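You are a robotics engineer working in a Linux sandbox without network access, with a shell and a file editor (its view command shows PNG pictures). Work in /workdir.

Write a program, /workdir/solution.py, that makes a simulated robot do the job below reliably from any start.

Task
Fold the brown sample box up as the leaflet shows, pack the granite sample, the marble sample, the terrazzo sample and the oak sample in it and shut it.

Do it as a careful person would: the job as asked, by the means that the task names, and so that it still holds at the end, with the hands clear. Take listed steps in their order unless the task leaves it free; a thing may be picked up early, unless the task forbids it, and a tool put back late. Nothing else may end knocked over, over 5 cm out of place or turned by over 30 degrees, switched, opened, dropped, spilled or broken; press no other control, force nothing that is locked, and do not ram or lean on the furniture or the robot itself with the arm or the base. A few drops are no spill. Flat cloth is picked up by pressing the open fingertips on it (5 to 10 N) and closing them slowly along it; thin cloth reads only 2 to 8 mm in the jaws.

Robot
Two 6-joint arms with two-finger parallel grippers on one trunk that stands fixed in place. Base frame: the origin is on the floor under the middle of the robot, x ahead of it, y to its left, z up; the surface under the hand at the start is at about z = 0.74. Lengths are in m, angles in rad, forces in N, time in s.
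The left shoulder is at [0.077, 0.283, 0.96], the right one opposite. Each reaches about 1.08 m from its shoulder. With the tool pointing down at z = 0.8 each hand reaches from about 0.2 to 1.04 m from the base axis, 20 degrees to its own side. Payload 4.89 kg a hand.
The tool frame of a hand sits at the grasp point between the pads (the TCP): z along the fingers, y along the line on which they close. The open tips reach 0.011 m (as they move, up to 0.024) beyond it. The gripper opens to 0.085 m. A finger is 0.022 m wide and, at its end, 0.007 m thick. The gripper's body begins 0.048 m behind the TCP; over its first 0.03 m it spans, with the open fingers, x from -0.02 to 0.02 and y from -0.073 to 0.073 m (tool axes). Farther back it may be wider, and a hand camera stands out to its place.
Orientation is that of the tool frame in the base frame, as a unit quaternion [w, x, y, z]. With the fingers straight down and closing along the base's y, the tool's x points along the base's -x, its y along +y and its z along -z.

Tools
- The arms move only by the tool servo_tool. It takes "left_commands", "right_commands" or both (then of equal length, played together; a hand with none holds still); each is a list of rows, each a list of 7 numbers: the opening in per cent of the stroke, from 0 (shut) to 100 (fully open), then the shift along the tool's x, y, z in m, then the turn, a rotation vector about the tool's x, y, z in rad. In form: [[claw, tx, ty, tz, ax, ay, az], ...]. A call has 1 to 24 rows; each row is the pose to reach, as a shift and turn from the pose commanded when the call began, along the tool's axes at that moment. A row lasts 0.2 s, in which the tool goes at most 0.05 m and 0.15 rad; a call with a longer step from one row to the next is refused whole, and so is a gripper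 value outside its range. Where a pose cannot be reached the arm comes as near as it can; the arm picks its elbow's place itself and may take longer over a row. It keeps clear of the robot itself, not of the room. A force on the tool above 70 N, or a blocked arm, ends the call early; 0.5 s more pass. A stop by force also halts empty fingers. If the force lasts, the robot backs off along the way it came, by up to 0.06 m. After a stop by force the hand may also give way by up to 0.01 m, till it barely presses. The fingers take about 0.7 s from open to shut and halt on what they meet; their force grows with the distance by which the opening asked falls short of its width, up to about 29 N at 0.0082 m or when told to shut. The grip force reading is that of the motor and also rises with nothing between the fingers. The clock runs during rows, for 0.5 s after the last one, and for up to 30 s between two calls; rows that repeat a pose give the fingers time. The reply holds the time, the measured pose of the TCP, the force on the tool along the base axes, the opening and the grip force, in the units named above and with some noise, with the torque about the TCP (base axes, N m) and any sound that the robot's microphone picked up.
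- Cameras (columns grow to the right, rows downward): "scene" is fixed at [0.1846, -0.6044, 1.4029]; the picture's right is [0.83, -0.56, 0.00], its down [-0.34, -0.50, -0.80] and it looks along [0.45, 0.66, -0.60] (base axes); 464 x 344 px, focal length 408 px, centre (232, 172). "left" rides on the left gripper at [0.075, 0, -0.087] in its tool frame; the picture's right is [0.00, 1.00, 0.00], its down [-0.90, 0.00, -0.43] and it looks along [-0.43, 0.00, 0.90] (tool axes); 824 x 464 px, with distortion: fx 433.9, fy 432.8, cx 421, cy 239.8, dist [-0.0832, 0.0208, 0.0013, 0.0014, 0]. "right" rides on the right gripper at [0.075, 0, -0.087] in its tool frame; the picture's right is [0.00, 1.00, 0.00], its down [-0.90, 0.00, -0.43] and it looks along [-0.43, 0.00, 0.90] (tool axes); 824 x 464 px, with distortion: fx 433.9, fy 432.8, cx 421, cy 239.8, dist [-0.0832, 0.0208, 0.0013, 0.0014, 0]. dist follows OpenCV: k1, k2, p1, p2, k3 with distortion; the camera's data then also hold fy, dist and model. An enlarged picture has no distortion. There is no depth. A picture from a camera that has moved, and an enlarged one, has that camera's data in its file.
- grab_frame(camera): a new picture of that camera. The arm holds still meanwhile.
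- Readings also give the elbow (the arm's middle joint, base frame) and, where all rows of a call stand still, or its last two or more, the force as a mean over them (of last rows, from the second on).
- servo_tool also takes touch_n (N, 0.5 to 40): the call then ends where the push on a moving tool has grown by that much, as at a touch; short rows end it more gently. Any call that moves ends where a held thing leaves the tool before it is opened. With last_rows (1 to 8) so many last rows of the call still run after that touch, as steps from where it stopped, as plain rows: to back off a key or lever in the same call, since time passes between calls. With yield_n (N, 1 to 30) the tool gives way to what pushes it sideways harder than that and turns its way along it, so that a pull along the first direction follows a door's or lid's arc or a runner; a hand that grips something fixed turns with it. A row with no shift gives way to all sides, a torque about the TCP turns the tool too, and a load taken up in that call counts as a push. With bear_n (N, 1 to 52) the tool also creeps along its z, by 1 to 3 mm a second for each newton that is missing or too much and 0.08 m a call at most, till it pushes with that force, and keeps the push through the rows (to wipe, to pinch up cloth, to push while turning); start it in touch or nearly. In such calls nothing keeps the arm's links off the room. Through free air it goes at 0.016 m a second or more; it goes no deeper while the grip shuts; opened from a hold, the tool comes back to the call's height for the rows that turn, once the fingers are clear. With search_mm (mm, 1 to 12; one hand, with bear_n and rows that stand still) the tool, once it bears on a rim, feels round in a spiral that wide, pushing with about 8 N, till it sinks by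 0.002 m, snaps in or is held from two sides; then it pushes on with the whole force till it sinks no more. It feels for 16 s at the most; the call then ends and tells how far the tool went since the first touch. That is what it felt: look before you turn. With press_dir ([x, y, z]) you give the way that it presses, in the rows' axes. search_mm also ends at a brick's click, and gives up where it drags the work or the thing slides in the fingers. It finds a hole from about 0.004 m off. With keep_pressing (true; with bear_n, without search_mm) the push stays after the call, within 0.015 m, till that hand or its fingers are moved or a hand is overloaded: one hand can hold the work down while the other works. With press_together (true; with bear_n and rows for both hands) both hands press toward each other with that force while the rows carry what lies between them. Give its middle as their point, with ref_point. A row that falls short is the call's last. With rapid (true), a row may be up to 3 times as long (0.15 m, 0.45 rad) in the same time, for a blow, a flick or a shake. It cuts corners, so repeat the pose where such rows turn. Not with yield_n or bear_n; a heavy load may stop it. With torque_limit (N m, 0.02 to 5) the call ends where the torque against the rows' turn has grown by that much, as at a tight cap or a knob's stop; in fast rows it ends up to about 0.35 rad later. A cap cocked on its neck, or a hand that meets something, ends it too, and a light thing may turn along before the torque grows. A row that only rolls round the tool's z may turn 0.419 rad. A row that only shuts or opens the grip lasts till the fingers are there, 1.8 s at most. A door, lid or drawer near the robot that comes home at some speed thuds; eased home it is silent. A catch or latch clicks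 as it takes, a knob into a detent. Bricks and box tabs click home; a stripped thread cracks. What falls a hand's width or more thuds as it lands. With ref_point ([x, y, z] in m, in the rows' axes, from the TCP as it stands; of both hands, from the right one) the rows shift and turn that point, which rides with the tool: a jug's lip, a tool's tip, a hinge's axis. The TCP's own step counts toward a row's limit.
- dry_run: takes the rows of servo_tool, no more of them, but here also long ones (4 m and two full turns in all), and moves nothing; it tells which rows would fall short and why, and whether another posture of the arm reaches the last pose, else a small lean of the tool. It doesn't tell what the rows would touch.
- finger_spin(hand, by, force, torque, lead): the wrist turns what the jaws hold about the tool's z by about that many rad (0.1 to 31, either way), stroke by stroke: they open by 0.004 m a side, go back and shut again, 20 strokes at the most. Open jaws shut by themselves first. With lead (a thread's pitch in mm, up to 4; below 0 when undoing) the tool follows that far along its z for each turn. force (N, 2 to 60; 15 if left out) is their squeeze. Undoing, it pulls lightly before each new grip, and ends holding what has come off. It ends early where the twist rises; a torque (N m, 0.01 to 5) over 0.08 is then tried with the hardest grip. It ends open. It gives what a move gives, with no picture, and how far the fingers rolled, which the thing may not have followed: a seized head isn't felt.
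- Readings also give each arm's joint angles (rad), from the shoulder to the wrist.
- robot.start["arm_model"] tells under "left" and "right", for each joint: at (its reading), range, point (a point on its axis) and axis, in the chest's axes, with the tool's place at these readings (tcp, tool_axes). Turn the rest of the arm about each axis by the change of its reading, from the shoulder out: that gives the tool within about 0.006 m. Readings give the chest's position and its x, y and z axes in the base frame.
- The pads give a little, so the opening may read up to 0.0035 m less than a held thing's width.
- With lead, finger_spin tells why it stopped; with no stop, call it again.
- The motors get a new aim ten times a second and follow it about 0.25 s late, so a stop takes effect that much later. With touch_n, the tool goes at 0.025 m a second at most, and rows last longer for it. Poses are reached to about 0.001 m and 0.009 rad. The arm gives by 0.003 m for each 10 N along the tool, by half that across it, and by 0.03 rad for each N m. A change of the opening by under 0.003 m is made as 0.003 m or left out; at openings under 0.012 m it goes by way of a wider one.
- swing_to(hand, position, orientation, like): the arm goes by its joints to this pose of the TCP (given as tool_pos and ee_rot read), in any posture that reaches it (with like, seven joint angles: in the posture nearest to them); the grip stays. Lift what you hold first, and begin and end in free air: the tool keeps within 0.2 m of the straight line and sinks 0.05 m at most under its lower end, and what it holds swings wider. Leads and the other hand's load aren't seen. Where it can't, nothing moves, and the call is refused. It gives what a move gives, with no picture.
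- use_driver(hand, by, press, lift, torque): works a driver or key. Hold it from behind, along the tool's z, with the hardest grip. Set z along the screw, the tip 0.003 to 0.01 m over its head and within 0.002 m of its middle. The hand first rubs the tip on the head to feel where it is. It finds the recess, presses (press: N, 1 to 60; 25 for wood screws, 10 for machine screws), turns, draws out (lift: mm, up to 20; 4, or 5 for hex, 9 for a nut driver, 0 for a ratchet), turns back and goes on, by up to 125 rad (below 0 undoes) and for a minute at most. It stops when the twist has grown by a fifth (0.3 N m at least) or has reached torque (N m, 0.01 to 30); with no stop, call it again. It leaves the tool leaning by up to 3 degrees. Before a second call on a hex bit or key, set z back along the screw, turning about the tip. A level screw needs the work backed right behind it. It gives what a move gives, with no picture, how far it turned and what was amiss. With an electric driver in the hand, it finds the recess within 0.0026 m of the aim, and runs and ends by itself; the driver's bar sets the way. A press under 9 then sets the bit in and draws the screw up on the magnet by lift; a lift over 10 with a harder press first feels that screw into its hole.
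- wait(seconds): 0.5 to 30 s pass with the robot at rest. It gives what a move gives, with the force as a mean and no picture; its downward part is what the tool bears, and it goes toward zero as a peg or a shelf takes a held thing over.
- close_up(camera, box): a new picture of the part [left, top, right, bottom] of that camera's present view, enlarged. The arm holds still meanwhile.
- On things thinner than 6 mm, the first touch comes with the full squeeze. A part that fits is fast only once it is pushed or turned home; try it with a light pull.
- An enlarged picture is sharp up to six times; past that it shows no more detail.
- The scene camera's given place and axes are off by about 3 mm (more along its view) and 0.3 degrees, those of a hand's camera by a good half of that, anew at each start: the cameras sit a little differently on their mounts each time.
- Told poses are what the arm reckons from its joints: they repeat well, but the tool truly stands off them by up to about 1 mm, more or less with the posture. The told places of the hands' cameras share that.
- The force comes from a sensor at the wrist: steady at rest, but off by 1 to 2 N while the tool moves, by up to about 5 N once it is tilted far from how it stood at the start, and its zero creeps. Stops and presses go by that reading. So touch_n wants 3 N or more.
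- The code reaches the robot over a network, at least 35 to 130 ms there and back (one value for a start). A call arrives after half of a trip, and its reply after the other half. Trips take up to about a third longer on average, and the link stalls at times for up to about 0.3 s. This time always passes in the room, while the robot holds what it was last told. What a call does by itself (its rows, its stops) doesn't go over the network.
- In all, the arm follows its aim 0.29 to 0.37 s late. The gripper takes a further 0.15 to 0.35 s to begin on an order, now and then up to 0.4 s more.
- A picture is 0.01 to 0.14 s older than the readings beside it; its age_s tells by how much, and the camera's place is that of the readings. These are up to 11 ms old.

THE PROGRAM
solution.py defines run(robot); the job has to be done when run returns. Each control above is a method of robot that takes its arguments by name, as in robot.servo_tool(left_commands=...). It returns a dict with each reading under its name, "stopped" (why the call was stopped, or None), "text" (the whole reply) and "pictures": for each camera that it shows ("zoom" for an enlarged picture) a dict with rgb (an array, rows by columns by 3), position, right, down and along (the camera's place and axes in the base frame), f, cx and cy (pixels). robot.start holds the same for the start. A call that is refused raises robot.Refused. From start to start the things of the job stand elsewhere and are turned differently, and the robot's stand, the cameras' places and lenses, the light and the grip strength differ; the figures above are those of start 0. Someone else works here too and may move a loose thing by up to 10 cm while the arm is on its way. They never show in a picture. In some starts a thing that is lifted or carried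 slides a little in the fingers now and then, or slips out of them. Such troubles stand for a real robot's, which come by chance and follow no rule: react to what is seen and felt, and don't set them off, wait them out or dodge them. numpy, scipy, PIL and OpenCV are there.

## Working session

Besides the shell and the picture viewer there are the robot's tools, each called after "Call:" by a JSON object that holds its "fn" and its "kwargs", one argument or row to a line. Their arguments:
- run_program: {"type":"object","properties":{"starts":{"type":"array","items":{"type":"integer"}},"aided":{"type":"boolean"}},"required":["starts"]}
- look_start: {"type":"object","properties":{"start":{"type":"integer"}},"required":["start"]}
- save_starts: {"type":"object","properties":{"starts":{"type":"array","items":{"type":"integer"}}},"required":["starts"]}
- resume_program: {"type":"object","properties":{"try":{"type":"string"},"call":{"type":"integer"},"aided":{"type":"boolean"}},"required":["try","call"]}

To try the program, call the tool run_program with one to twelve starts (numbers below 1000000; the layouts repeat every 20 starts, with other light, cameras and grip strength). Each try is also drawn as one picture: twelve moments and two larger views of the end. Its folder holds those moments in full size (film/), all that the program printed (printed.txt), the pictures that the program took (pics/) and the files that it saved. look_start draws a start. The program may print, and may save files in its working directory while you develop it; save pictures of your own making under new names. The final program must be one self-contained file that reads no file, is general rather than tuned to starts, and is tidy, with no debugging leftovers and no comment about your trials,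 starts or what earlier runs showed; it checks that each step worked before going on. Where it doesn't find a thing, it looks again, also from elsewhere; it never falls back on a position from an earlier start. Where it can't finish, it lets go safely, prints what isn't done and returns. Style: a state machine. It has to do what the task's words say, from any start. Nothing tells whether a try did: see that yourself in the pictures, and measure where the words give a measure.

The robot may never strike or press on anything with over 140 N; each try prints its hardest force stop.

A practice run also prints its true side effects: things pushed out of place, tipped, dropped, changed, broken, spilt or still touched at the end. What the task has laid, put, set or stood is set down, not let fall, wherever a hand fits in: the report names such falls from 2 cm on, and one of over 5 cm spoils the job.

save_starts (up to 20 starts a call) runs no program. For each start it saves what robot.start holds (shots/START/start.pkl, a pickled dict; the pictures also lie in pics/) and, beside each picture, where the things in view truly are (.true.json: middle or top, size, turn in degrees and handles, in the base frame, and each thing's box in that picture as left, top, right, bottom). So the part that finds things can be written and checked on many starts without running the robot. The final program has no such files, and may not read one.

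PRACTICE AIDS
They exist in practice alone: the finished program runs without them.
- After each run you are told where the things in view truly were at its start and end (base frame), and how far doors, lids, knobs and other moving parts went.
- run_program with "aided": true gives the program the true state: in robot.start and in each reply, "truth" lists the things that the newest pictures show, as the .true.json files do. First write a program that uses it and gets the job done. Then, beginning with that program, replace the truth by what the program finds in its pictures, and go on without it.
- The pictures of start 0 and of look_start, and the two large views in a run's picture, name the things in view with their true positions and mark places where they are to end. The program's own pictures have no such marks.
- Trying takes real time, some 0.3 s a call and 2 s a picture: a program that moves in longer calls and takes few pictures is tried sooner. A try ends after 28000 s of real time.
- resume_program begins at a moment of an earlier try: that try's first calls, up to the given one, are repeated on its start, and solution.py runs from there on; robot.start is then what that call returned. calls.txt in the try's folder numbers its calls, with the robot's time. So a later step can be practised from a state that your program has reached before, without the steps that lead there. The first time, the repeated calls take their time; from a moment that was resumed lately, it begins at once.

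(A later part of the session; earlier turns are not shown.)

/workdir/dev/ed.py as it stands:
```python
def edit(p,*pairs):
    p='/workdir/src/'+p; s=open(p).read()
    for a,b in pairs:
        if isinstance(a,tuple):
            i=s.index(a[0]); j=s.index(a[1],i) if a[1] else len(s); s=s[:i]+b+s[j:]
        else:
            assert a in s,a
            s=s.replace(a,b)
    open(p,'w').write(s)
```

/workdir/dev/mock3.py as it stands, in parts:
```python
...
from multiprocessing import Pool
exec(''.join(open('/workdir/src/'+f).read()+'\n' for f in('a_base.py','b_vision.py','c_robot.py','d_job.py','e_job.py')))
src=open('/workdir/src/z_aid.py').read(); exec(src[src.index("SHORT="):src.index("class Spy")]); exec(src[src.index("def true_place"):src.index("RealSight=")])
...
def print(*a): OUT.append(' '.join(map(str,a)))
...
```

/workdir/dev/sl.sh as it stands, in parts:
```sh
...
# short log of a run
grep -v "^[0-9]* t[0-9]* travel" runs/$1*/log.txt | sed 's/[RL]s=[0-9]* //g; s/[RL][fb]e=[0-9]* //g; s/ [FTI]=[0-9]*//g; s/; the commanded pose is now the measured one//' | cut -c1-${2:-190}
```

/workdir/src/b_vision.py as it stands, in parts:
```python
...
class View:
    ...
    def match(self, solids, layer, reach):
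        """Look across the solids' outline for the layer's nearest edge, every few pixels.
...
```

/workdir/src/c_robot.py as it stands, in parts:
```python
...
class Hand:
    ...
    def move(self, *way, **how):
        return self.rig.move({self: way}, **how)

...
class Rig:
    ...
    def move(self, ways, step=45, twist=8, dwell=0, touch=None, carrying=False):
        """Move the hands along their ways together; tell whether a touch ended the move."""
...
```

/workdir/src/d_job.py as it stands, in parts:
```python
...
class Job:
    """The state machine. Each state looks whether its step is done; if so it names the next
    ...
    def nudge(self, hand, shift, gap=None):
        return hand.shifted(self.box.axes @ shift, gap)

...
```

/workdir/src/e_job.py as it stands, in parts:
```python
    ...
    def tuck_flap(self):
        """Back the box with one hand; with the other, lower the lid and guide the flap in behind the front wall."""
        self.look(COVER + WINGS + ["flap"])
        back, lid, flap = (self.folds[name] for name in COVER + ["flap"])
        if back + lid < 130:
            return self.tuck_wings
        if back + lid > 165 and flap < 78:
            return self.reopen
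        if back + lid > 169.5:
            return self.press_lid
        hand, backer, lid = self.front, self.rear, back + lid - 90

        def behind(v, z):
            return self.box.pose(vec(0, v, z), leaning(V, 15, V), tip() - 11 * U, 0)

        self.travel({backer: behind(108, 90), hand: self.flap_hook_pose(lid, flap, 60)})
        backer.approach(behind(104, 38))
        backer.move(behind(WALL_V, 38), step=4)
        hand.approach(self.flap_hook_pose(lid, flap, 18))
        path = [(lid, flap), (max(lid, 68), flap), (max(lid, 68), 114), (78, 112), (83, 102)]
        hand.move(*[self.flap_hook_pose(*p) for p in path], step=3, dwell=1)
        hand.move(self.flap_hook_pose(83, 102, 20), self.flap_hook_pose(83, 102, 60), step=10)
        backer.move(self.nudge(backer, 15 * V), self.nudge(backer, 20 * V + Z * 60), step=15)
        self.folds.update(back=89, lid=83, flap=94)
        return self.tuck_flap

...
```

```bash
cd /workdir; sed 's/R[a-z]*e=[0-9]* //g; s/L[a-z]*e=[0-9]* //g; s/[RL]s=[0-9]* //g' runs/049_start176/log.txt | cut -c1-170
```

```text
5 t930 travel<look F=89 T=93 I=86 B=86 Lid=80 Fl=89 Rw=88 Lw=88 |0 0
  see001 look q[96 97] box(549 -42 2.8) e[ 0.6  0.5 -0.2] ba=87(+1) li=80(+0) wiF=86(-2) wiN=88(+0) fl=93(+4)
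9 t936 travel<tuck_flap A(-1 -99 129)F(-3 -0 -0)g22.9 B(1 118 87)F(-0 1 1) F=89 T=93 I=86 B=86 Lid=80 Fl=89 Rw=88 Lw=88 |-1 -0
10 t939 _move<approach A(-0 -99 128)F(-3 0 -1)g22.9 B(1 114 36)F(-0 1 0) F=89 T=93 I=86 B=86 Lid=80 Fl=89 Rw=88 Lw=88 |-1 -0
11 t940 _move<tuck_flap A(-0 -99 128)F(-3 0 -1)g22.9 B(0 98 35)F(0 3 0) F=89 T=93 I=86 B=86 Lid=80 Fl=89 Rw=88 Lw=88 |-1 -3
12 t943 _move<approach A(-1 -77 93)F(-3 -0 -1)g22.9 B(0 98 35)F(0 2 1) F=89 T=93 I=86 B=86 Lid=80 Fl=89 Rw=88 Lw=88 |-1 -3
13 t945 _move<tuck_flap A(-0 -67 80)F(-0 -1 4)g23.2 B(0 98 35)F(0 2 -0) F=89 T=93 I=86 B=86 Lid=80 Fl=89 Rw=88 Lw=88 |-1 -3
14 t946 _move<tuck_flap A(-0 -67 80)F(-0 -1 4)g23.2 B(0 98 35)F(0 2 -0) F=89 T=93 I=86 B=86 Lid=80 Fl=89 Rw=88 Lw=88 |-1 -3
15 t948 _move<tuck_flap A(1 -63 78)F(-1 -5 2)g23.9 B(0 99 35)F(0 4 0) F=89 T=93 I=86 B=86 Lid=80 Fl=98 Rw=88 Lw=88 |0 -3
16 t949 _move<tuck_flap A(0 -63 76)F(-0 -5 2)g23.9 B(0 98 35)F(0 4 0) F=89 T=93 I=86 B=86 Lid=81 Fl=98 Rw=88 Lw=88 |0 -3
17 t950 _move<tuck_flap A(1 -66 62)F(0 -3 2)g24.5 B(0 98 35)F(0 3 0) F=89 T=93 I=86 B=87 Lid=86 Fl=92 Rw=88 Lw=88 |0 -3
18 t953 _move<tuck_flap A(0 -97 112)F(0 1 -0)g22.9 B(0 98 35)F(0 2 0) F=89 T=93 I=86 B=87 Lid=86 Fl=91 Rw=88 Lw=88 |0 -3
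19 t955 _move<tuck_flap A(0 -97 112)F(-0 1 -0)g22.9 B(-0 117 95)F(1 0 0) F=89 T=93 I=86 B=87 Lid=86 Fl=91 Rw=88 Lw=88 |0 -3
21 t958 travel<look F=89 T=93 I=86 B=87 Lid=86 Fl=91 Rw=88 Lw=88 |0 -3
  see002 look q[97 97] box(549 -45 3.1) e[-0.2  0.1  0.2] ba=88(+1) li=85(-1) wiF=87(-0) wiN=88(-0) fl=94(+3)
24 t965 travel<press_lid A(0 -45 116)F(-0 0 0) F=89 T=93 I=86 B=87 Lid=86 Fl=91 Rw=88 Lw=88 |0 -0
25 t969 _move<press_lid A(-0 -46 57)F(1 -0 2) F=89 T=93 I=86 B=87 Lid=93 Fl=87 Rw=88 Lw=88 |0 -0
26 t975 press_lid A(-0 -46 57)F(0 0 1) F=89 T=93 I=86 B=87 Lid=93 Fl=87 Rw=88 Lw=88 |0 -0
27 t976 _move<press_lid A(-0 -46 77)F(0 0 -0) F=89 T=93 I=86 B=87 Lid=93 Fl=87 Rw=88 Lw=88 |0 -0
29 t980 travel<look F=89 T=93 I=86 B=87 Lid=93 Fl=87 Rw=88 Lw=88 |0 -0
  see003 look q[97 96] box(549 -45 3.1) e[0.2 0.2 0.1] ba=88(+1) li=89(-3) fl=89(+2)
```

```bash
cd /workdir; cat > /tmp/ed1.py <<'EOF'
import sys; sys.path.insert(0,'dev')
from ed import edit
edit('e_job.py',('(max(lid, 68), 114), (78, 112), (83, 102)','(max(lid, 68), 120), (78, 117), (83, 102)'))
EOF
python3 /tmp/ed1.py; sed -n 1,75p runs/047_start167/log.txt | cut -c1-200
```

```text
  see001 survey q[77 82 91 78] box(629 -106 26.9) e[-1.3  2.9 -0.1] 
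7 t15 survey  |1 -3
8 t18 survey  |1 -3
10 t21 survey  |1 -3
12 t24 survey  |1 -3
14 t27 survey  |1 -3
15 t29 survey  |1 -3
17 t32 survey  |1 -3
19 t35 survey  |1 -3
  see002 calibrate q[89 93 90 84 91 90] box(629 -109 26.8) e[-1.7  0.1 -0.2] 
  spot survey: o(698 -517 137)e(-1 -1 -0) g(786 290 25)e(-1 -2 1) m(827 -55 50)e(-2 -3 1) t(832 -278 44)e(0 -0 -0) packed 
21 t43 survey  |2 -0
23 t45 travel<look  |2 -0
  see003 look q[91 81] RELOC box(630 -109 26.8) e[-1.5 -0.3 -0.1] siF=1 siN=-3(-3)
29 t55 travel<pin A(0 -15 75)F(2 1 1)  |1 0
30 t58 approach<pin A(0 -15 15)F(2 1 0)  |1 0
31 t60 pin<raise_sides A(0 -15 8)F(-8 7 41)  |1 0
32 t61 bear<pin A(0 -16 7)F(-12 1 51)  |1 0
33 t62 bear<pin A(0 -15 7)F(-9 1 50)  |1 0
34 t65 travel<look A(1 -16 7)F(-8 1 50)  |1 0
  see004 look q[94] box(629 -109 26.8) e[-2.1 -0.2  0.1] 
36 t69 travel<pry A(1 -16 7)F(-8 1 50) B(159 30 60)F(0 0 0)  |2 0
37 t72 approach<pry A(1 -16 7)F(-8 1 50) B(158 30 7)F(0 -0 0)  |2 0
38 t74 pry<raise_sides A(1 -16 7)F(-8 1 50) B(157 30 -1)F(-0 2 2)  |2 0
39 t75 bear<pry A(1 -16 7)F(-8 1 49) B(157 30 -1)F(-1 3 4)  |2 0
40 t77 pry<raise_sides A(1 -16 7)F(-9 1 51) B(152 30 -0)F(19 -2 1)  |2 0
41 t82 pry<raise_sides A(1 -16 7)F(-10 1 50) B(144 31 26)F(19 1 6) Rs=33 |2 0
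42 t84 pry<raise_sides A(1 -16 7)F(-9 0 50) B(132 31 39)F(14 2 11) Rs=53 |1 1
43 t88 raise_sides A(1 -16 7)F(-9 1 50) B(77 30 29)F(3 1 2) Rs=134 |2 0
44 t95 raise_sides A(1 -16 7)F(-9 1 50) B(77 30 29)F(2 1 2) Rs=134 |2 0
45 t97 raise_sides A(1 -16 7)F(-9 1 50) B(117 30 78)F(-1 0 0) Rs=78 |2 0
46 t99 ease_off<unpin A(1 -16 8)F(-2 1 3) B(118 30 77)F(-0 -0 0) Rs=78 |2 -1
47 t100 unpin<raise_sides A(1 -16 13)F(-0 0 -1) B(118 30 77)F(-1 0 0) Rs=78 |2 -1
49 t105 travel<look  |2 -1
  see005 look q[78 80] RELOC box(630 -109 27.1) e[-1.2  0.4 -0.1] siF=78 siN=-6
54 t115 travel<pin B(-0 16 75)F(-0 -1 -0) Rs=78 |1 -0
55 t118 approach<pin B(-0 16 14)F(-0 -0 -0) Rs=78 |1 -0
56 t120 pin<raise_sides B(-0 16 7)F(-5 8 32) Rs=78 |1 -0
57 t122 bear<pin B(-0 16 7)F(3 1 42) Rs=78 |1 -0
58 t124 bear<pin B(-0 16 7)F(7 -1 47) Rs=78 |1 -0
59 t125 bear<pin B(-0 16 7)F(7 3 51) Rs=78 |1 -0
60 t127 travel<look B(-0 16 7)F(7 3 52) Rs=78 |1 -0
  see006 look q[90] box(630 -109 27.2) e[-1.2  0.3 -0. ] 
62 t130 travel<pry A(-158 -31 61)F(-3 -1 -1) B(-1 16 7)F(7 3 51) Rs=78 |1 -0
63 t134 approach<pry A(-158 -31 6)F(-3 -1 -1) B(-1 16 7)F(7 3 52) Rs=78 |1 -0
64 t135 pry<raise_sides A(-156 -30 0)F(-3 -0 4) B(-1 16 7)F(7 3 51) Rs=78 |1 -0
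65 t137 pry<raise_sides A(-150 -31 0)F(-24 -1 10) B(-1 16 7)F(7 2 50) Rs=78 |1 -0
66 t138 bear<pry A(-150 -31 0)F(-21 -1 8) B(-1 16 7)F(7 2 51) Rs=78 |1 -0
67 t144 pry<raise_sides A(-139 -31 28)F(-0 0 -1) B(-1 16 7)F(6 3 52) Rs=78 |1 -0
68 t146 pry<raise_sides A(-137 -30 31)F(-1 0 -1) B(-1 16 7)F(6 3 52) Rs=78 |1 -0
raise_sides: the edge slipped off the finger
69 t148 ease_off<back_off A(-137 -30 31)F(-1 0 -0) B(-1 16 8)F(-1 0 3) Rs=78 |1 -0
70 t150 back_off<back_off A(-137 -30 31)F(-1 0 -0) B(-2 47 58)F(-0 -0 0) Rs=78 |1 -0
71 t152 ease_off<back_off A(-136 -30 31)F(-0 0 -1) B(-2 46 58)F(-0 -0 0) Rs=78 |1 -0
72 t154 back_off<back_off A(-136 -30 90)F(-0 0 -1) B(-2 46 58)F(0 -0 -0) Rs=78 |1 -0
74 t158 travel<look  |1 -0
  see007 look q[87 83] RELOC box(630 -109 27.1) e[-1.3  0.1  0. ] siF=78 siN=-4
79 t168 travel<pin A(1 -16 76)F(2 1 0) Rs=78 |1 -0
80 t171 approach<pin A(1 -16 16)F(2 1 1) Rs=78 |1 -0
81 t173 pin<raise_sides A(0 -16 7)F(-9 3 41) Rs=78 |1 -0
82 t175 bear<pin A(0 -16 7)F(5 4 47) Rs=78 |1 -0
83 t176 bear<pin A(0 -16 7)F(7 1 50) Rs=78 |1 -0
84 t179 travel<look A(0 -16 7)F(6 0 51) Rs=78 |1 -0
  see008 look q[91] box(629 -110 27.1) e[-2.4 -0.  -0.1] 
86 t182 travel<pry A(1 -16 7)F(7 1 51) B(-157 30 61)F(-0 1 1) Rs=78 |2 0
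87 t185 approach<pry A(1 -16 7)F(6 0 51) B(-157 30 7)F(0 0 1) Rs=78 |2 0
88 t187 pry<raise_sides A(1 -16 7)F(6 1 51) B(-156 30 -1)F(0 -0 4) Rs=78 |2 0
89 t189 pry<raise_sides A(1 -16 7)F(7 0 50) B(-150 30 -1)F(-14 1 5) Rs=78 |2 0
90 t190 bear<pry A(1 -16 7)F(7 0 50) B(-150 30 -1)F(-21 3 6) Rs=78 |2 0
91 t196 pry<raise_sides A(1 -16 7)F(7 0 51) B(-135 30 27)F(-0 0 -1) Rs=78 |2 0
92 t197 pry<raise_sides A(1 -16 7)F(6 0 51) B(-134 30 29)F(-0 0 -0) Rs=78 |2 0
raise_sides: the edge slipped off the finger
93 t198 ease_off<back_off A(1 -16 7)F(6 0 51) B(-134 30 28)F(0 1 -0) Rs=78 |2 0
94 t200 back_off<back_off A(1 -16 7)F(6 0 51) B(-133 30 89)F(0 0 0) Rs=78 |2 0
95 t202 ease_off<back_off A(1 -16 8)F(-1 1 4) B(-133 29 88)F(-0 0 0) Rs=78 |2 0
```

```bash
cd /workdir; sed -n 18,62p runs/047_start193/log.txt | cut -c1-260
```

```text
31 t64 bear<pin B(0 16 8)F(-10 1 51)  |1 1
32 t66 travel<look B(0 16 8)F(-10 1 51)  |1 -0
  see004 look q[90] box(444 -104 -15.3) e[-1.3  0.9 -0.1] 
34 t70 travel<pry A(157 -30 60)F(-0 -0 -0) B(1 15 8)F(-10 0 51)  |1 -1
35 t72 approach<pry A(157 -30 7)F(-0 -0 0) B(1 15 8)F(-9 1 52)  |2 -1
36 t74 pry<raise_sides A(157 -29 -0)F(1 -1 3) B(1 15 8)F(-9 1 51)  |2 -1
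37 t76 pry<raise_sides A(153 -30 1)F(23 -1 0) B(1 15 8)F(-10 1 52)  |2 -1
38 t82 pry<raise_sides A(145 -30 28)F(19 -2 6) B(1 15 8)F(-10 1 52) Rs=34 |1 -1
39 t84 pry<raise_sides A(133 -30 40)F(14 -4 11) B(1 15 8)F(-10 1 51) Rs=55 |1 -1
40 t87 raise_sides A(78 -29 30)F(3 1 2) B(1 15 8)F(-10 0 51) Rs=134 |1 -1
41 t94 raise_sides A(78 -29 30)F(3 2 2) B(1 15 8)F(-9 1 51) Rs=134 |1 -1
42 t97 raise_sides A(118 -29 77)F(-0 0 -0) B(1 15 8)F(-9 0 51) Rs=78 |1 -1
43 t99 ease_off<unpin A(118 -29 77)F(0 -0 -0) B(1 16 8)F(-1 -2 4) Rs=78 |2 0
44 t100 unpin<raise_sides A(118 -29 77)F(-0 0 -0) B(1 16 13)F(0 -0 -1) Rs=78 |2 0
46 t104 travel<look  |2 0
  see005 look q[97 91] box(444 -104 -15.4) e[-1.3 -0.8  0. ] siF=78 siN=-1
51 t112 travel<pin B(0 16 75)F(0 -0 0) Rs=78 |1 1
52 t115 approach<pin B(-0 16 15)F(0 -0 0) Rs=78 |1 1
53 t117 pin<raise_sides B(0 16 8)F(-10 4 40) Rs=78 |2 -0
54 t119 bear<pin B(-0 16 8)F(3 -2 48) Rs=78 |2 -0
55 t120 bear<pin B(-0 16 8)F(8 -1 48) Rs=78 |2 -0
56 t121 bear<pin B(-0 16 8)F(5 2 54) Rs=78 |2 -0
57 t124 travel<look B(-0 16 8)F(5 3 54) Rs=78 |2 -0
  see006 look q[87] RELOC box(445 -104 -15.3) e[-1.4  0.9  0.1] 
59 t127 travel<pry A(-157 -31 61)F(0 -0 1) B(-0 15 8)F(5 2 54) Rs=78 |1 -1
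60 t130 approach<pry A(-157 -31 7)F(0 0 0) B(-0 15 8)F(5 3 54) Rs=78 |1 -1
61 t132 pry<raise_sides A(-157 -30 0)F(-1 -0 3) B(-0 15 8)F(5 2 54) Rs=78 |1 -1
62 t133 bear<pry A(-157 -30 0)F(1 -1 5) B(-0 15 8)F(5 2 54) Rs=78 |1 -1
63 t134 pry<raise_sides A(-153 -29 -0)F(-0 -0 0) B(-0 16 8)F(-2 2 4) Rs=78 |1 0 !['stopped in row 4 (right hand): the force on the tool passed its limit at 70 N (the readings are from after the stop); the commanded pose is now the measured one']
raise_sides: stopped in row 4 (right hand): the force on the tool passed its limit at 70 N (the readings are from after the stop); the commanded pose is now the measured one
64 t135 ease_off<back_off A(-153 -29 -0)F(0 -0 0) B(-0 15 8)F(-1 1 2) Rs=78 |1 -1
65 t137 back_off<back_off A(-153 -29 -0)F(0 -0 -0) B(-2 46 58)F(-0 -0 -1) Rs=78 |1 -1
66 t138 ease_off<back_off A(-153 -29 -0)F(-0 -1 0) B(-2 46 58)F(-0 -0 -1) Rs=78 |1 -1
67 t140 back_off<back_off A(-152 -30 60)F(0 0 -1) B(-2 46 58)F(-0 -0 -1) Rs=78 |1 -1
69 t144 travel<look  |1 -1
  see007 look q[96 91] box(445 -105 -15.4) e[-1.4 -0.1  0. ] siF=78 siN=-1
74 t151 travel<pin A(0 -15 75)F(2 -0 0) Rs=78 |1 0
75 t154 approach<pin A(0 -15 16)F(2 -0 0) Rs=78 |1 0
76 t156 pin<raise_sides A(0 -15 8)F(-6 -1 50) Rs=78 |1 1
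77 t158 bear<pin A(0 -15 8)F(7 1 50) Rs=78 |1 1
78 t159 travel<look A(-0 -15 8)F(6 1 50) Rs=78 |1 1
  see008 look q[96] box(444 -105 -15.4) e[-1.3 -1.3  0. ] 
80 t162 travel<pry A(0 -15 8)F(7 1 50) B(-158 30 60)F(-0 1 -1) Rs=78 |1 1
81 t165 approach<pry A(-0 -15 8)F(6 1 50) B(-158 29 7)F(-1 1 -1) Rs=78 |1 1
82 t167 pry<raise_sides A(-0 -15 8)F(6 1 50) B(-157 30 0)F(-3 1 6) Rs=78 |1 1
```

```bash
cd /workdir; ls runs/047_start193 | grep -v look; cat runs/047_start193/printed.txt; grep -l "passed its limit" runs/*/log.txt runs/*/printed.txt; grep -h "passed its limit" runs/0[34]*/log.txt runs/*/printed.txt | cut -c1-250
```

```text
calls.txt
film
film.png
log.txt
pics
printed.txt
solution.py
snags 1 end t 974.2 Rfe=90 Lfe=90 Lbe=89 F=89 T=93 I=86 B=88 Lid=92 Fl=87 Lw=88
runs/025_start16/log.txt
runs/033_start10/log.txt
runs/033_start6/log.txt
runs/034_start15/log.txt
runs/034_start6/log.txt
runs/036_start113/log.txt
runs/047_start193/log.txt
runs/012_start13/printed.txt
runs/039_start153/printed.txt
229 t453 insist<roll_front A(2 -66 49)F(-1 -2 6) B(1 35 9)F(-3 0 6) Rs=92 Ls=92 Rfe=101 Lfe=108 Rbe=89 Lbe=89 F=65 T=35 I=86 |0 0 !['stopped in row 2 (right hand): the force on the tool passed its limit at 71 N (the readings are from after the stop);
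roll_front: stopped in row 2 (right hand): the force on the tool passed its limit at 71 N (the readings are from after the stop); the commanded pose is now the measured one
254 t497 insist<roll_front A(2 -69 49)F(-2 0 6)g2.4 B(2 34 9)F(-2 -1 4) Rs=91 Ls=92 Rfe=104 Lfe=107 Rbe=89 Lbe=89 F=64 T=33 I=88 |1 -1 !['stopped in row 1 (right hand): the force on the tool passed its limit at 71 N (the readings are from after the s
roll_front: stopped in row 1 (right hand): the force on the tool passed its limit at 71 N (the readings are from after the stop); the commanded pose is now the measured one
79 t142 pry<raise_sides A(-152 -31 0)F(-0 1 1) B(-0 15 8)F(-0 2 5) Rs=4 Ls=78 |-1 -1 !['stopped in row 4 (left hand): the force on the tool passed its limit at 70 N (the readings are from after the stop); the commanded pose is now the measured one']
raise_sides: stopped in row 4 (left hand): the force on the tool passed its limit at 70 N (the readings are from after the stop); the commanded pose is now the measured one
213 t448 roll_front A(-40 -70 49)F(-1 -1 8)g8.4 B(3 35 8)F(-4 0 6) Rs=92 Ls=91 Rfe=107 Lfe=102 Rbe=88 Lbe=89 F=65 T=36 I=85 |3 -1 !['stopped in row 3 (right hand): the force on the tool passed its limit at 74 N (the readings are from after the stop);
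roll_front: stopped in row 3 (right hand): the force on the tool passed its limit at 74 N (the readings are from after the stop); the commanded pose is now the measured one
213 t437 roll_front A(-43 -74 49)F(-2 -0 11)g18.4 B(1 35 9)F(-1 2 5) Rs=92 Ls=92 Rfe=109 Lfe=109 Rbe=90 Lbe=88 F=65 T=38 I=83 |1 -1 !['stopped in row 3 (left hand): the force on the tool passed its limit at 79 N (the readings are from after the stop)
roll_front: stopped in row 3 (left hand): the force on the tool passed its limit at 79 N (the readings are from after the stop); the commanded pose is now the measured one
238 t483 roll_front A(-43 -76 51)F(-5 1 11)g16.8 B(-1 35 8)F(-2 3 7) Rs=91 Ls=91 Rfe=106 Lfe=106 Rbe=90 Lbe=88 F=61 T=33 I=88 |0 0 !['stopped in row 2 (left hand): the force on the tool passed its limit at 80 N (the readings are from after the stop);
roll_front: stopped in row 2 (left hand): the force on the tool passed its limit at 80 N (the readings are from after the stop); the commanded pose is now the measured one
58 t118 pry<raise_sides A(-151 -30 -0)F(-1 0 2) B(-1 15 8)F(-0 0 5) Rs=78 |0 -2 !['stopped in row 4 (right hand): the force on the tool passed its limit at 70 N (the readings are from after the stop); the commanded pose is now the measured one']
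raise_sides: stopped in row 4 (right hand): the force on the tool passed its limit at 70 N (the readings are from after the stop); the commanded pose is now the measured one
63 t134 pry<raise_sides A(-153 -29 -0)F(-0 -0 0) B(-0 16 8)F(-2 2 4) Rs=78 |1 0 !['stopped in row 4 (right hand): the force on the tool passed its limit at 70 N (the readings are from after the stop); the commanded pose is now the measured one']
raise_sides: stopped in row 4 (right hand): the force on the tool passed its limit at 70 N (the readings are from after the stop); the commanded pose is now the measured one
   ! ['stops so far: 1, the hardest at 70 N', 'stopped in row 5 (left hand): the force on the tool passed its limit at 70 N (the readings are from after the stop) (hand on the other arm); the commanded pose is now the measured one']
raise_front: stopped in row 4 (right hand): the force on the tool passed its limit at 70 N (the readings are from after the stop); the commanded pose is now the measured one
```

```bash
cd /workdir; cat > dev/pry.py <<'EOF'
import re,glob,sys
for f in sorted(glob.glob('runs/0[3-9]*/log.txt')):
    L=open(f).read().split('\n')
    for i,l in enumerate(L):
        if 'approach<pry' in l:
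            k='A' if re.search(r'A\(\S+ \S+ [0-9]\)',l) and abs(float(re.search(r'A\((\S+)',l)[1]))+abs(float(re.search(r'A\(\S+ (\S+)',l)[1]))>120 else 'B'
            o=[]
            for m in L[i:i+9]:
                if 'pry' not in m.split(' ')[2 if m[:1].isdigit() else 0] and 'slipped' not in m and 'stopped' not in m: break
                g=re.search(k+r'\(([^)]*)\)F\(([^)]*)\)',m)
                o.append(('b' if 'bear' in m else '')+'(%s)F(%s)'%(g[1],g[2]) if g else 'XXX')
            if o and (o[0].startswith('(-1') ) and len(sys.argv)<2 or len(sys.argv)>1 and o and re.match(sys.argv[1],o[0]): print(f.split('/')[1].replace('start',''),k,' '.join(o[1:]))
EOF
python3 dev/pry.py | tail -75 | cut -c1-230
```

```text
033_0 A (-157 -29 0)F(-1 -1 4) (-152 -30 0)F(-18 1 9) b(-152 -30 0)F(-18 -1 11) (-150 -30 12)F(-17 -0 -1) (-144 -30 28)F(-19 -2 6) (-130 -30 36)F(-8 -0 3)
033_10 A (-157 -30 -0)F(-1 -0 3) (-151 -30 -0)F(-15 -0 7) (-149 -30 13)F(-15 1 -3) (-142 -30 28)F(-18 -0 5) (-132 -30 39)F(-16 -4 12)
033_12 A (-157 -30 0)F(-0 -0 6) (-152 -30 0)F(-19 -2 12) b(-152 -30 0)F(-17 -1 11) (-150 -30 12)F(-15 -2 -1) (-143 -30 28)F(-20 -1 6) (-130 -30 36)F(-8 -0 4)
033_6 A (-157 -30 0)F(-1 -1 6) b(-157 -30 0)F(-0 -1 5) (-152 -30 0)F(-20 -3 8) b(-152 -30 0)F(-16 -0 7) (-150 -30 12)F(-16 -2 -2) (-137 -30 28)F(0 0 -1) XXX
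033_6 A (-156 -30 0)F(-2 1 6) (-152 -31 0)F(-0 1 1) XXX
033_6 A (-156 -30 0)F(-1 1 7) b(-156 -30 0)F(-0 -0 4) (-151 -30 0)F(-17 1 8) (-149 -30 9)F(-19 -2 1) (-142 -30 24)F(-22 -2 8) (-129 -30 32)F(-7 1 3)
034_0 A (-157 -30 0)F(-1 -2 4) (-152 -30 1)F(-21 0 9) (-145 -30 24)F(-24 -3 6) (-128 -30 35)F(-7 -0 3)
034_10 A (-156 -30 -1)F(-2 -1 4) (-152 -29 -0)F(-25 -1 10) b(-152 -29 -0)F(-20 -1 9) (-145 -29 24)F(-23 -2 7) (-129 -29 35)F(-8 -0 5)
034_10 A (0 -206 -0)F(-2 -0 4) (0 -200 -0)F(-1 -18 6) b(0 -200 -0)F(-1 -21 7) (0 -192 28)F(-0 -21 9) (1 -175 41)F(-2 -10 11)
034_12 A (-157 -30 0)F(-3 0 4) (-151 -30 0)F(-21 -3 10) (-144 -30 24)F(-23 -2 6) (-130 -30 38)F(-17 -3 15)
034_15 A (-157 -31 0)F(-2 -1 5) (-152 -30 1)F(-24 -3 13) b(-152 -30 1)F(-21 -3 12) (-146 -30 23)F(-23 -2 6) (-132 -30 38)F(-17 -4 16)
034_2 A (-157 -30 -0)F(-2 0 4) (-151 -30 0)F(-19 -2 8) (-144 -30 25)F(-21 0 5) (-128 -29 35)F(-8 1 4)
034_4 A (-156 -30 0)F(-3 -1 4) (-152 -30 0)F(-24 -1 12) b(-152 -30 0)F(-21 -1 10) (-145 -30 25)F(-23 -2 7) (-128 -30 35)F(-9 -1 5)
034_6 A (-157 -30 0)F(-1 1 5) (-151 -30 0)F(-23 -3 9) (-144 -30 25)F(-27 -2 8) (-128 -30 35)F(-8 0 2)
034_8 A (-157 -30 -0)F(0 -0 3) (-152 -30 0)F(-19 -1 6) (-144 -31 25)F(-20 -3 5) (-131 -30 38)F(-15 -2 12)
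035_15 A (-157 -30 0)F(-2 1 4) (-151 -30 0)F(-20 -2 9) (-144 -31 26)F(-19 -2 6) (-128 -30 36)F(-7 1 2)
035_4 A (-157 -30 0)F(-1 1 5) (-152 -30 0)F(-21 -1 11) (-144 -30 26)F(-21 -1 5) (-131 -30 39)F(-16 -1 12)
035_6 A (-157 -30 0)F(-3 -0 6) (-152 -30 1)F(-26 -3 9) b(-152 -30 1)F(-25 -3 11) b(-152 -30 1)F(-17 -1 7) b(-152 -30 1)F(-20 -4 8) (-144 -30 27)F(-18 -1 4) (-143 -30 29)F(-17 -1 5) (-131 -30 41)F(-14 0 11)
035_8 A (-157 -30 0)F(-2 -1 4) (-151 -30 0)F(-21 0 6) (-144 -31 26)F(-21 -2 7) (-130 -30 39)F(-13 -0 11)
036_101 A (-157 -29 0)F(-2 -1 6) (-151 -29 0)F(-22 -1 10) (-144 -30 25)F(-22 -1 6) (-128 -30 35)F(-8 -0 3)
036_103 A (-157 -31 -1)F(-1 -1 3) b(-157 -31 -1)F(-2 -1 5) (-151 -30 -0)F(-19 -0 6) b(-151 -30 -0)F(-21 -2 7) (-143 -30 26)F(-19 -1 5) (-142 -30 27)F(-18 0 5) (-128 -30 37)F(-7 0 1)
036_103 A (-0 -207 -1)F(-0 -1 2) b(-0 -207 -1)F(1 -0 4) (-0 -202 -0)F(-3 -24 8) b(-0 -202 -0)F(-2 -21 10) (-0 -195 24)F(-1 -24 8) (-0 -178 40)F(-4 -14 15)
036_105 A (-156 -30 0)F(-4 -0 7) b(-156 -30 0)F(-2 -1 4) (-151 -30 1)F(-23 -0 9) (-143 -30 26)F(-25 -4 8) (-127 -30 36)F(-7 -0 3)
036_107 A (-156 -31 -1)F(-1 0 3) (-152 -30 -0)F(-25 -1 10) b(-152 -30 -0)F(-22 -1 9) (-144 -30 26)F(-19 -2 5) (-144 -30 27)F(-20 -2 6) (-130 -30 39)F(-9 -0 4)
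036_109 A (-157 -29 -0)F(-2 1 5) (-151 -30 0)F(-20 -0 10) (-144 -30 26)F(-20 -0 6) (-129 -30 37)F(-8 -1 6)
036_111 A (-157 -30 1)F(-2 1 6) b(-156 -30 1)F(0 -0 4) (-151 -30 1)F(-21 -2 10) (-144 -30 26)F(-21 -1 6) (-144 -30 26)F(-20 -1 6) (-128 -30 37)F(-8 -0 4)
036_113 A (-156 -30 -0)F(-1 0 3) b(-156 -30 -0)F(-1 1 2) b(-156 -30 -0)F(-1 -1 7) b(-156 -30 -0)F(-0 -0 4) (-151 -30 -0)F(-1 0 2) XXX
036_113 B (-157 30 -0)F(-1 1 3) (-151 29 0)F(-21 1 9) (-143 30 26)F(-19 0 4) (-128 29 36)F(-7 -0 2)
036_113 A (-0 -206 -0)F(-2 -0 5) (0 -201 0)F(-1 -29 7) b(0 -201 0)F(-4 -20 7) (0 -197 20)F(-1 -29 7) (0 -181 37)F(-2 -22 24)
036_114 A (-157 -30 1)F(-3 -1 8) b(-156 -29 1)F(-3 -1 4) (-150 -29 1)F(-18 1 7) b(-150 -30 1)F(-22 0 7) (-142 -30 27)F(-21 -1 6) (-129 -29 40)F(-15 -1 13)
036_116 A (-156 -30 0)F(-2 -0 6) (-151 -30 0)F(-22 -0 12) (-144 -31 24)F(-24 -2 6) (-127 -30 34)F(-7 1 2)
036_116 A (0 -206 0)F(-1 0 6) (1 -202 1)F(-3 -24 6) b(1 -201 1)F(-2 -23 5) (1 -196 23)F(0 -27 9) (1 -175 33)F(0 -5 2)
036_117 A (-157 -31 0)F(-2 -1 5) (-151 -30 0)F(-19 -2 9) (-144 -31 26)F(-20 -0 6) (-143 -31 27)F(-19 -1 6) (-128 -30 37)F(-8 1 4)
036_118 A (-157 -30 -0)F(-2 -1 5) (-151 -30 0)F(-19 -2 10) (-144 -31 24)F(-21 -0 6) (-130 -30 39)F(-15 -2 14)
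036_119 A (-156 -30 -0)F(-1 -0 3) b(-156 -30 -0)F(-2 1 5) (-152 -30 0)F(-25 1 8) b(-152 -30 0)F(-22 -0 8) (-145 -31 25)F(-19 0 5) (-144 -31 27)F(-20 -0 6) (-129 -30 37)F(-8 -0 4)
038_120 A (-156 -31 -0)F(-3 -1 4) (-150 -30 0)F(-21 1 9) (-144 -30 25)F(-19 1 4) (-142 -30 27)F(-20 -2 6) (-128 -30 36)F(-8 0 4)
038_122 A (-157 -29 0)F(-1 2 2) b(-157 -30 0)F(-2 2 3) b(-157 -29 0)F(-0 0 5) (-150 -30 0)F(-19 -1 10) (-144 -30 25)F(-18 2 3) (-143 -30 26)F(-17 1 4) (-128 -30 36)F(-8 1 3)
038_124 A (-157 -30 1)F(-3 1 8) b(-157 -30 1)F(-2 2 5) (-151 -30 1)F(-20 0 11) (-144 -30 25)F(-23 -1 6) (-128 -30 36)F(-7 -1 3)
038_125 A (-156 -30 -0)F(-1 0 3) b(-156 -30 -0)F(-1 0 3) b(-156 -30 -0)F(-2 0 5) (-151 -31 0)F(-26 -0 12) b(-151 -31 0)F(-21 -2 10) (-145 -31 25)F(-19 -1 4) (-144 -31 26)F(-20 -2 6) (-131 -31 39)F(-12 -1 10)
038_126 A (-157 -30 0)F(-1 1 2) b(-157 -30 0)F(0 3 6) b(-157 -30 0)F(1 3 4) (-151 -30 0)F(-23 -1 9) (-143 -30 26)F(-24 -0 7) (-130 -30 39)F(-17 0 15)
038_128 A (-157 -30 -0)F(1 1 2) b(-157 -30 -0)F(-2 1 5) (-151 -30 -0)F(-17 -1 7) b(-151 -30 -0)F(-21 -1 7) (-143 -31 26)F(-21 -1 6) (-128 -30 35)F(-9 1 4)
038_129 A (-157 -30 -0)F(-3 -0 5) (-151 -31 0)F(-20 -2 10) (-145 -31 25)F(-21 -2 4) (-128 -30 36)F(-7 0 2)
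038_129 A (1 -207 -0)F(-1 0 3) b(1 -207 -0)F(-2 -0 5) (0 -201 0)F(-1 -17 4) b(0 -201 0)F(-1 -23 5) (0 -192 29)F(-3 -21 8) (1 -175 41)F(-3 -11 13)
038_130 A (-157 -30 0)F(-0 -1 4) (-151 -30 0)F(-20 -2 9) (-144 -30 26)F(-17 -1 4) (-143 -30 27)F(-18 -2 5) (-129 -30 38)F(-7 1 3)
038_131 A (-157 -30 0)F(-3 -2 8) b(-156 -30 0)F(-2 -1 5) (-151 -29 1)F(-18 0 10) b(-151 -30 1)F(-23 1 10) (-143 -30 26)F(-24 -1 8) (-127 -30 37)F(-8 0 5)
038_132 A (-157 -29 0)F(-2 2 4) (-151 -30 0)F(-23 1 10) (-144 -31 25)F(-24 -2 7) (-127 -30 36)F(-8 -0 4)
038_134 A (-157 -30 -1)F(-1 0 2) b(-157 -30 -1)F(-4 -2 5) (-151 -30 -0)F(-20 -3 7) (-143 -30 25)F(-18 -1 4) (-143 -30 26)F(-19 -1 5) (-128 -30 37)F(-8 0 3)
038_136 A (-156 -30 0)F(-2 -1 5) (-151 -30 0)F(-20 -1 10) (-144 -31 25)F(-19 -0 4) (-131 -31 38)F(-16 -2 12)
047_167 A (-156 -30 0)F(-3 -0 4) (-150 -31 0)F(-24 -1 10) b(-150 -31 0)F(-21 -1 8) (-139 -31 28)F(-0 0 -1) (-137 -30 31)F(-1 0 -1) XXX
047_167 B (-156 30 -1)F(0 -0 4) (-150 30 -1)F(-14 1 5) b(-150 30 -1)F(-21 3 6) (-135 30 27)F(-0 0 -1) (-134 30 29)F(-0 0 -0) XXX
047_167 A (-156 -55 -0)F(-3 0 4) (-151 -55 0)F(-21 0 9) (-143 -55 26)F(-18 -2 4) (-142 -55 28)F(-17 -2 5) (-129 -55 40)F(-11 0 6)
047_168 A (-157 -30 -0)F(-0 1 5) (-152 -30 -0)F(-21 -1 7) (-144 -31 26)F(-18 -1 4) (-143 -30 28)F(-17 -2 5) (-129 -30 40)F(-10 -2 8)
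047_168 A (-0 -206 -0)F(-2 -1 4) (0 -201 -0)F(-1 -26 10) b(0 -201 -0)F(-2 -22 9) (0 -193 27)F(-1 -22 9) (0 -177 41)F(-3 -11 12)
047_169 A (-157 -30 0)F(-1 -2 4) (-152 -30 0)F(-22 2 11) (-144 -30 26)F(-22 -0 7) (-129 -30 37)F(-8 1 5)
047_172 A (-157 -30 0)F(-1 -1 3) (-151 -30 0)F(-20 -2 9) (-144 -30 25)F(-18 -2 4) (-143 -30 28)F(-18 -2 6) (-128 -30 38)F(-7 -0 3)
047_175 A (-156 -30 0)F(0 -2 4) (-151 -29 1)F(-21 2 9) (-143 -29 27)F(-20 -1 6) (-128 -29 37)F(-7 1 4)
047_176 A (-156 -30 0)F(-1 -1 5) (-151 -31 0)F(-20 -0 10) (-144 -31 26)F(-21 -2 6) (-144 -31 27)F(-21 -2 7) (-128 -30 36)F(-8 -0 4)
047_180 A (-157 -30 -0)F(-2 -2 5) (-152 -30 0)F(-21 -1 10) (-144 -30 26)F(-22 0 6) (-128 -30 36)F(-8 -1 4)
047_182 A (-157 -30 0)F(-2 -1 5) (-150 -30 0)F(-18 0 7) b(-150 -30 0)F(-22 -1 8) (-143 -30 26)F(-19 -0 5) (-142 -30 27)F(-19 -0 6) (-127 -30 37)F(-7 0 4)
047_185 A (-156 -30 1)F(0 0 3) b(-156 -30 0)F(-0 -0 6) b(-156 -30 1)F(0 -0 3) (-152 -30 1)F(-24 -3 11) b(-152 -30 1)F(-21 -1 11) (-145 -30 26)F(-20 -2 6) (-145 -30 27)F(-20 -2 6) (-130 -30 40)F(-13 -2 12)
047_186 A (-157 -30 -0)F(-2 -0 4) (-151 -30 0)F(-25 -2 9) b(-151 -30 0)F(-20 -3 8) (-144 -30 26)F(-19 -3 5) (-143 -30 28)F(-18 -2 6) (-129 -30 37)F(-7 -0 3)
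047_190 A (-156 -30 0)F(-2 -1 6) (-151 -31 0)F(-21 -2 9) (-144 -31 25)F(-22 -1 6) (-128 -30 35)F(-7 2 2)
047_193 A (-157 -30 0)F(-1 -0 3) b(-157 -30 0)F(1 -1 5) (-153 -29 -0)F(-0 -0 0) XXX
047_193 B (-157 30 0)F(-3 1 6) (-150 31 0)F(-17 0 10) b(-150 31 0)F(-22 1 11) (-143 31 24)F(-23 2 6) (-127 30 35)F(-7 -0 3)
```

```bash
cd /workdir; cat > /tmp/s.py <<'EOF'
import re,glob,numpy as np
R=[]
for f in sorted(glob.glob('runs/0[3-9]*/log.txt')):
    for l in open(f):
        g=re.findall(r'[AB]\([^)]*\)F\(([^)]*)\)',l)
        if len(g)==2:
            a,b=[np.array(x.split(),float) for x in g]
            R.append((np.linalg.norm(a+b),f.split('/')[1],l[:110].strip()))
R.sort(reverse=True)
for r in R[:25]: print('%.0f'%r[0],*r[1:])
EOF
python3 /tmp/s.py; for r in 033_start6:76,79 036_start113:55,58 ; do d=${r%:*}; grep -B4 -m1 "passed its limit" runs/$d/log.txt | cut -c1-140; done; cat runs/039_start153/printed.txt; grep -B3 -m1 "passed its limit" runs/034_start6/log.txt | cut -c1-140;
```

```text
109 033_start10 253 t496 insist<roll_front A(1 -72 48)F(-10 17 65)g13.2 B(1 35 8)F(3 -1 43) Rs=92 Ls=92 Rfe=110 Lfe=111 Rbe=89
109 034_start15 212 t447 roll_front A(-42 -71 48)F(-8 14 66)g18.7 B(2 35 7)F(6 -2 42) Rs=92 Ls=92 Rfe=110 Lfe=106 Rbe=88 Lbe=8
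107 034_start6 237 t482 roll_front A(-44 -74 47)F(-11 16 66)g30.7 B(-1 35 8)F(2 -3 40) Rs=91 Ls=91 Rfe=107 Lfe=107 Rbe=90 Lbe
107 033_start10 252 t494 insist<roll_front A(0 -67 45)F(-11 24 61)g21.9 B(1 35 8)F(3 -1 43) Rs=92 Ls=92 Rfe=110 Lfe=112 Rbe=89
107 033_start10 227 t450 insist<roll_front A(1 -71 47)F(-13 10 64)g19.7 B(1 35 8)F(2 -3 42) Rs=92 Ls=92 Rfe=110 Lfe=111 Rbe=89
106 033_start10 228 t452 insist<roll_front A(1 -69 47)F(-10 24 62)g13.2 B(1 35 8)F(1 -4 42) Rs=92 Ls=92 Rfe=108 Lfe=110 Rbe=89
101 034_start6 212 t436 roll_front A(-44 -73 46)F(-13 18 62)g30.7 B(1 35 8)F(1 -4 37) Rs=92 Ls=92 Rfe=110 Lfe=110 Rbe=90 Lbe=
101 033_start10 204 t408 roll_front A(2 -83 26)F(-8 -8 56)g9.2 B(0 36 8)F(1 0 44) Rs=88 Ls=88 Rfe=90 Lfe=90 Rbe=89 Lbe=89 F=90
97 034_start15 211 t446 roll_front A(-42 -69 46)F(-4 15 53)g26.8 B(2 35 7)F(5 -1 43) Rs=92 Ls=92 Rfe=110 Lfe=106 Rbe=88 Lbe=8
93 033_start10 203 t406 roll_front A(2 -83 27)F(-6 -6 49)g9.2 B(0 36 8)F(0 -0 44) Rs=88 Ls=88 Rfe=90 Lfe=90 Rbe=89 Lbe=89 F=9
93 033_start10 251 t492 insist<roll_front A(1 -69 45)F(-9 15 49)g30.0 B(1 35 8)F(2 -1 43) Rs=92 Ls=92 Rfe=110 Lfe=112 Rbe=89
93 033_start10 226 t449 insist<roll_front A(1 -69 45)F(-9 13 50)g29.2 B(1 36 8)F(0 -3 42) Rs=92 Ls=92 Rfe=110 Lfe=112 Rbe=89
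92 033_start12 205 t409 insist<roll_front A(1 -71 46)F(-14 15 50)g31.7 B(0 36 8)F(3 -3 41) Rs=92 Ls=90 Rfe=109 Lfe=89 Rbe=89
90 034_start15 237 t496 roll_front A(-42 -67 43)F(-3 25 46)g32.3 B(1 34 8)F(0 -2 41) Rs=92 Ls=91 Rfe=108 Lfe=89 Rbe=88 Lbe=89
89 034_start6 236 t481 roll_front A(-44 -75 47)F(-8 9 47)g36.4 B(-1 35 8)F(1 -1 41) Rs=91 Ls=91 Rfe=107 Lfe=107 Rbe=90 Lbe=8
88 033_start10 202 t405 roll_front A(2 -83 27)F(-6 -5 44)g9.2 B(0 36 8)F(0 -0 44) Rs=88 Ls=88 Rfe=90 Lfe=90 Rbe=89 Lbe=89 F=9
87 033_start10 197 t399 insist<roll_front A(1 -77 36)F(-8 -2 42)g20.8 B(0 36 8)F(-0 -0 45) Rs=85 Ls=85 Rfe=91 Lfe=91 Rbe=89 L
86 033_start10 196 t397 insist<roll_front A(1 -75 39)F(-8 -0 41)g27.5 B(0 36 8)F(-0 -0 45) Rs=83 Ls=83 Rfe=91 Lfe=91 Rbe=89 L
83 034_start6 211 t434 roll_front A(-44 -73 46)F(-10 12 44)g34.0 B(0 36 8)F(1 -3 38) Rs=92 Ls=92 Rfe=110 Lfe=110 Rbe=90 Lbe=
83 033_start0 206 t400 insist<roll_front A(1 -70 46)F(-7 10 38)g35.5 B(1 35 8)F(0 -1 44) Rs=92 Ls=92 Rfe=111 Lfe=111 Rbe=88
83 033_start10 250 t491 insist<roll_front A(0 -70 46)F(-8 8 38)g32.7 B(1 35 8)F(2 0 44) Rs=92 Ls=92 Rfe=114 Lfe=115 Rbe=89 Lb
82 034_start15 210 t444 roll_front A(-42 -70 47)F(-0 10 38)g29.9 B(2 35 7)F(5 -1 43) Rs=92 Ls=92 Rfe=110 Lfe=107 Rbe=88 Lbe=8
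81 033_start10 225 t447 insist<roll_front A(1 -71 46)F(-7 6 38)g32.4 B(0 36 8)F(-0 -2 43) Rs=92 Ls=92 Rfe=110 Lfe=112 Rbe=89
81 033_start0 241 t468 insist<roll_front A(2 -70 46)F(-6 9 38)g36.0 B(1 35 8)F(0 -0 42) Rs=92 Ls=92 Rfe=111 Lfe=111 Rbe=88 L
81 033_start12 204 t408 insist<roll_front A(1 -73 46)F(-10 9 38)g34.6 B(0 36 8)F(2 -2 42) Rs=92 Ls=92 Rfe=109 Lfe=101 Rbe=89
74 t134 travel<look B(0 16 8)F(4 3 44) Rs=4 Ls=78 |0 0
76 t137 travel<pry A(-158 -30 60)F(0 0 -0) B(0 16 8)F(4 3 44) Rs=4 Ls=78 |0 0
77 t140 approach<pry A(-158 -30 6)F(0 0 0) B(0 16 8)F(4 3 43) Rs=4 Ls=78 |0 0
78 t141 pry<raise_sides A(-156 -30 0)F(-2 1 6) B(-0 16 8)F(5 2 43) Rs=4 Ls=78 |0 0
79 t142 pry<raise_sides A(-152 -31 0)F(-0 1 1) B(-0 15 8)F(-0 2 5) Rs=4 Ls=78 |-1 -1 !['stopped in row 4 (left hand): the force on the tool 
54 t114 pry<raise_sides A(-156 -30 -0)F(-1 0 3) B(-1 15 7)F(4 2 53) Rs=78 |0 -2
55 t115 bear<pry A(-156 -30 -0)F(-1 1 2) B(-1 15 7)F(4 2 53) Rs=78 |0 -2
56 t116 bear<pry A(-156 -30 -0)F(-1 -1 7) B(-1 15 7)F(4 2 53) Rs=78 |0 -2
57 t117 bear<pry A(-156 -30 -0)F(-0 -0 4) B(-1 15 7)F(4 2 53) Rs=78 |0 -2
58 t118 pry<raise_sides A(-151 -30 -0)F(-1 0 2) B(-1 15 8)F(-0 0 5) Rs=78 |0 -2 !['stopped in row 4 (right hand): the force on the tool pass
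raise_front: stopped in row 4 (right hand): the force on the tool passed its limit at 70 N (the readings are from after the stop); the commanded pose is now the measured one
210 t433 roll_front A(-44 -75 47)F(-6 3 29)g36.0 B(0 36 8)F(0 -2 39) Rs=92 Ls=92 Rfe=110 Lfe=110 Rbe=90 Lbe=88 F=66 T=43 I=77 |0 0
211 t434 roll_front A(-44 -73 46)F(-10 12 44)g34.0 B(0 36 8)F(1 -3 38) Rs=92 Ls=92 Rfe=110 Lfe=110 Rbe=90 Lbe=88 F=66 T=43 I=78 |0 0
212 t436 roll_front A(-44 -73 46)F(-13 18 62)g30.7 B(1 35 8)F(1 -4 37) Rs=92 Ls=92 Rfe=110 Lfe=110 Rbe=90 Lbe=88 F=66 T=40 I=81 |0 0
213 t437 roll_front A(-43 -74 49)F(-2 -0 11)g18.4 B(1 35 9)F(-1 2 5) Rs=92 Ls=92 Rfe=109 Lfe=109 Rbe=90 Lbe=88 F=65 T=38 I=83 |1 -1 !['stopp
```

```bash
cd /workdir; cat > dev/e14.py <<'EOF'

def probe(self):
    h=self.front
    try:
        h.move(self.nudge(h,12.5*U),step=3,dwell=1)
    except Snag as e: print(e)
    print(self.rig.readings['text'])
Job.probe=probe
EOF
python3 dev/build.py dev resume=probe run=047_start193 extra=dev/e14.py; sed -n 60,64p runs/047_start193/calls.txt
```

```text
60 130.2 s servo_tool
61 131.8 s servo_tool
62 132.9 s servo_tool
63 134.3 s servo_tool
64 135.2 s servo_tool
```

Call:
{"fn": "resume_program", "kwargs": {
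  "try": "047_start193",
  "call": 62,
  "aided": true
}}

```text
start 193: the program ran to its end; ended at 135 s after 4 calls; force stops 1, the hardest at 70 N; side effects: sb box is still touched; picture: runs/050_start193/film.png
truly, at the start (base frame, m): brown sample box middle [0.445, -0.104, 0.741], turned -15.0 degrees; granite sample middle [0.381, 0.316, 0.75], turned -129.0 degrees; brown sample box inside top [0.446, -0.103, 0.743], turned -15.0 degrees; marble sample middle [0.67, 0.317, 0.75], turned 123.0 degrees; terrazzo sample middle [0.695, -0.446, 0.75], turned -169.0 degrees; oak sample middle [0.63, -0.218, 0.75], turned 149.0 degrees; brown sample box right front ear middle [0.528, -0.243, 0.741], turned to -0.0 degrees (shut 90.0, open 0.0); brown sample box right side middle [0.557, -0.135, 0.741], turned to 0.0 degrees (shut 90.0, open 0.0); brown sample box front wall middle [0.416, -0.212, 0.741], turned to -0.0 degrees (shut 90.0, open 0.0); brown sample box wall top middle [0.409, -0.239, 0.741], turned to -0.0 degrees (shut 90.0, open 0.0); brown sample box inner wall middle [0.401, -0.265, 0.741], turned to -0.0 degrees (shut 90.0, open 0.0); leaflet middle [0.827, -0.121, 0.873], turned -87.0 degrees; brown sample box lid flap middle [0.529, 0.203, 0.741], turned to 0.0 degrees (shut 90.0, open 0.0); brown sample box right back ear middle [0.586, -0.028, 0.741], turned to 0.0 degrees (shut 90.0, open 0.0); brown sample box right lid wing middle [0.606, 0.08, 0.741], turned to 0.0 degrees (shut 90.0, open 0.0); brown sample box back wall middle [0.475, 0.003, 0.741], turned to -0.0 degrees (shut 90.0, open 0.0)
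truly, at the end (base frame, m): brown sample box middle [0.446, -0.105, 0.741], turned -15.0 degrees; brown sample box inside top [0.446, -0.103, 0.743], turned -15.0 degrees; marble sample middle [0.67, 0.317, 0.75], turned 123.0 degrees; terrazzo sample middle [0.695, -0.446, 0.75], turned -169.0 degrees; oak sample middle [0.63, -0.218, 0.75], turned 149.0 degrees; brown sample box left side middle [0.334, -0.074, 0.742], turned to 0.2 degrees (shut 90.0, open 0.0); brown sample box back wall middle [0.475, 0.003, 0.741], turned to 0.0 degrees (shut 90.0, open 0.0); brown sample box left front ear middle [0.304, -0.182, 0.742], turned to -0.0 degrees (shut 90.0, open 0.0); brown sample box right side middle [0.539, -0.13, 0.766], turned to 78.3 degrees (shut 90.0, open 0.0); brown sample box right back ear middle [0.568, -0.024, 0.765], turned to -0.3 degrees (shut 90.0, open 0.0); brown sample box front wall middle [0.416, -0.212, 0.742], turned to 0.0 degrees (shut 90.0, open 0.0); brown sample box left back ear middle [0.363, 0.033, 0.742], turned to 0.2 degrees (shut 90.0, open 0.0); brown sample box wall top middle [0.409, -0.239, 0.742], turned to -0.0 degrees (shut 90.0, open 0.0); brown sample box right front ear middle [0.509, -0.239, 0.766], turned to -0.0 degrees (shut 90.0, open 0.0); brown sample box lid middle [0.504, 0.105, 0.742], turned to -0.0 degrees (shut 90.0, open 0.0); brown sample box inner wall middle [0.402, -0.265, 0.742], turned to -0.0 degrees (shut 90.0, open 0.0)
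truly, parts that move: brown sample box right front ear turns from 90 (shut) to 0 (open) degrees: -0 at the start, -0 to -0 on the way, -0 at the end; brown sample box right side turns from 90 (shut) to 0 (open) degrees: 0 at the start, 0 to 134.1 on the way, 78.3 at the end; brown sample box front wall turns from 90 (shut) to 0 (open) degrees: -0 at the start, -0 to -0 on the way, 0 at the end; brown sample box wall top turns from 90 (shut) to 0 (open) degrees: -0 at the start, -0 to -0 on the way, -0 at the end; brown sample box inner wall turns from 90 (shut) to 0 (open) degrees: -0 at the start, -0 to -0 on the way, -0 at the end; brown sample box lid flap turns from 90 (shut) to 0 (open) degrees: 0 at the start, 0 to 0 on the way, 0 at the end; brown sample box right back ear turns from 90 (shut) to 0 (open) degrees: 0 at the start, -0.3 to 0.1 on the way, -0.3 at the end; brown sample box right lid wing turns from 90 (shut) to 0 (open) degrees: 0 at the start, 0 to 0 on the way, 0 at the end
snags 0 end t 134.7 Rs=78
```

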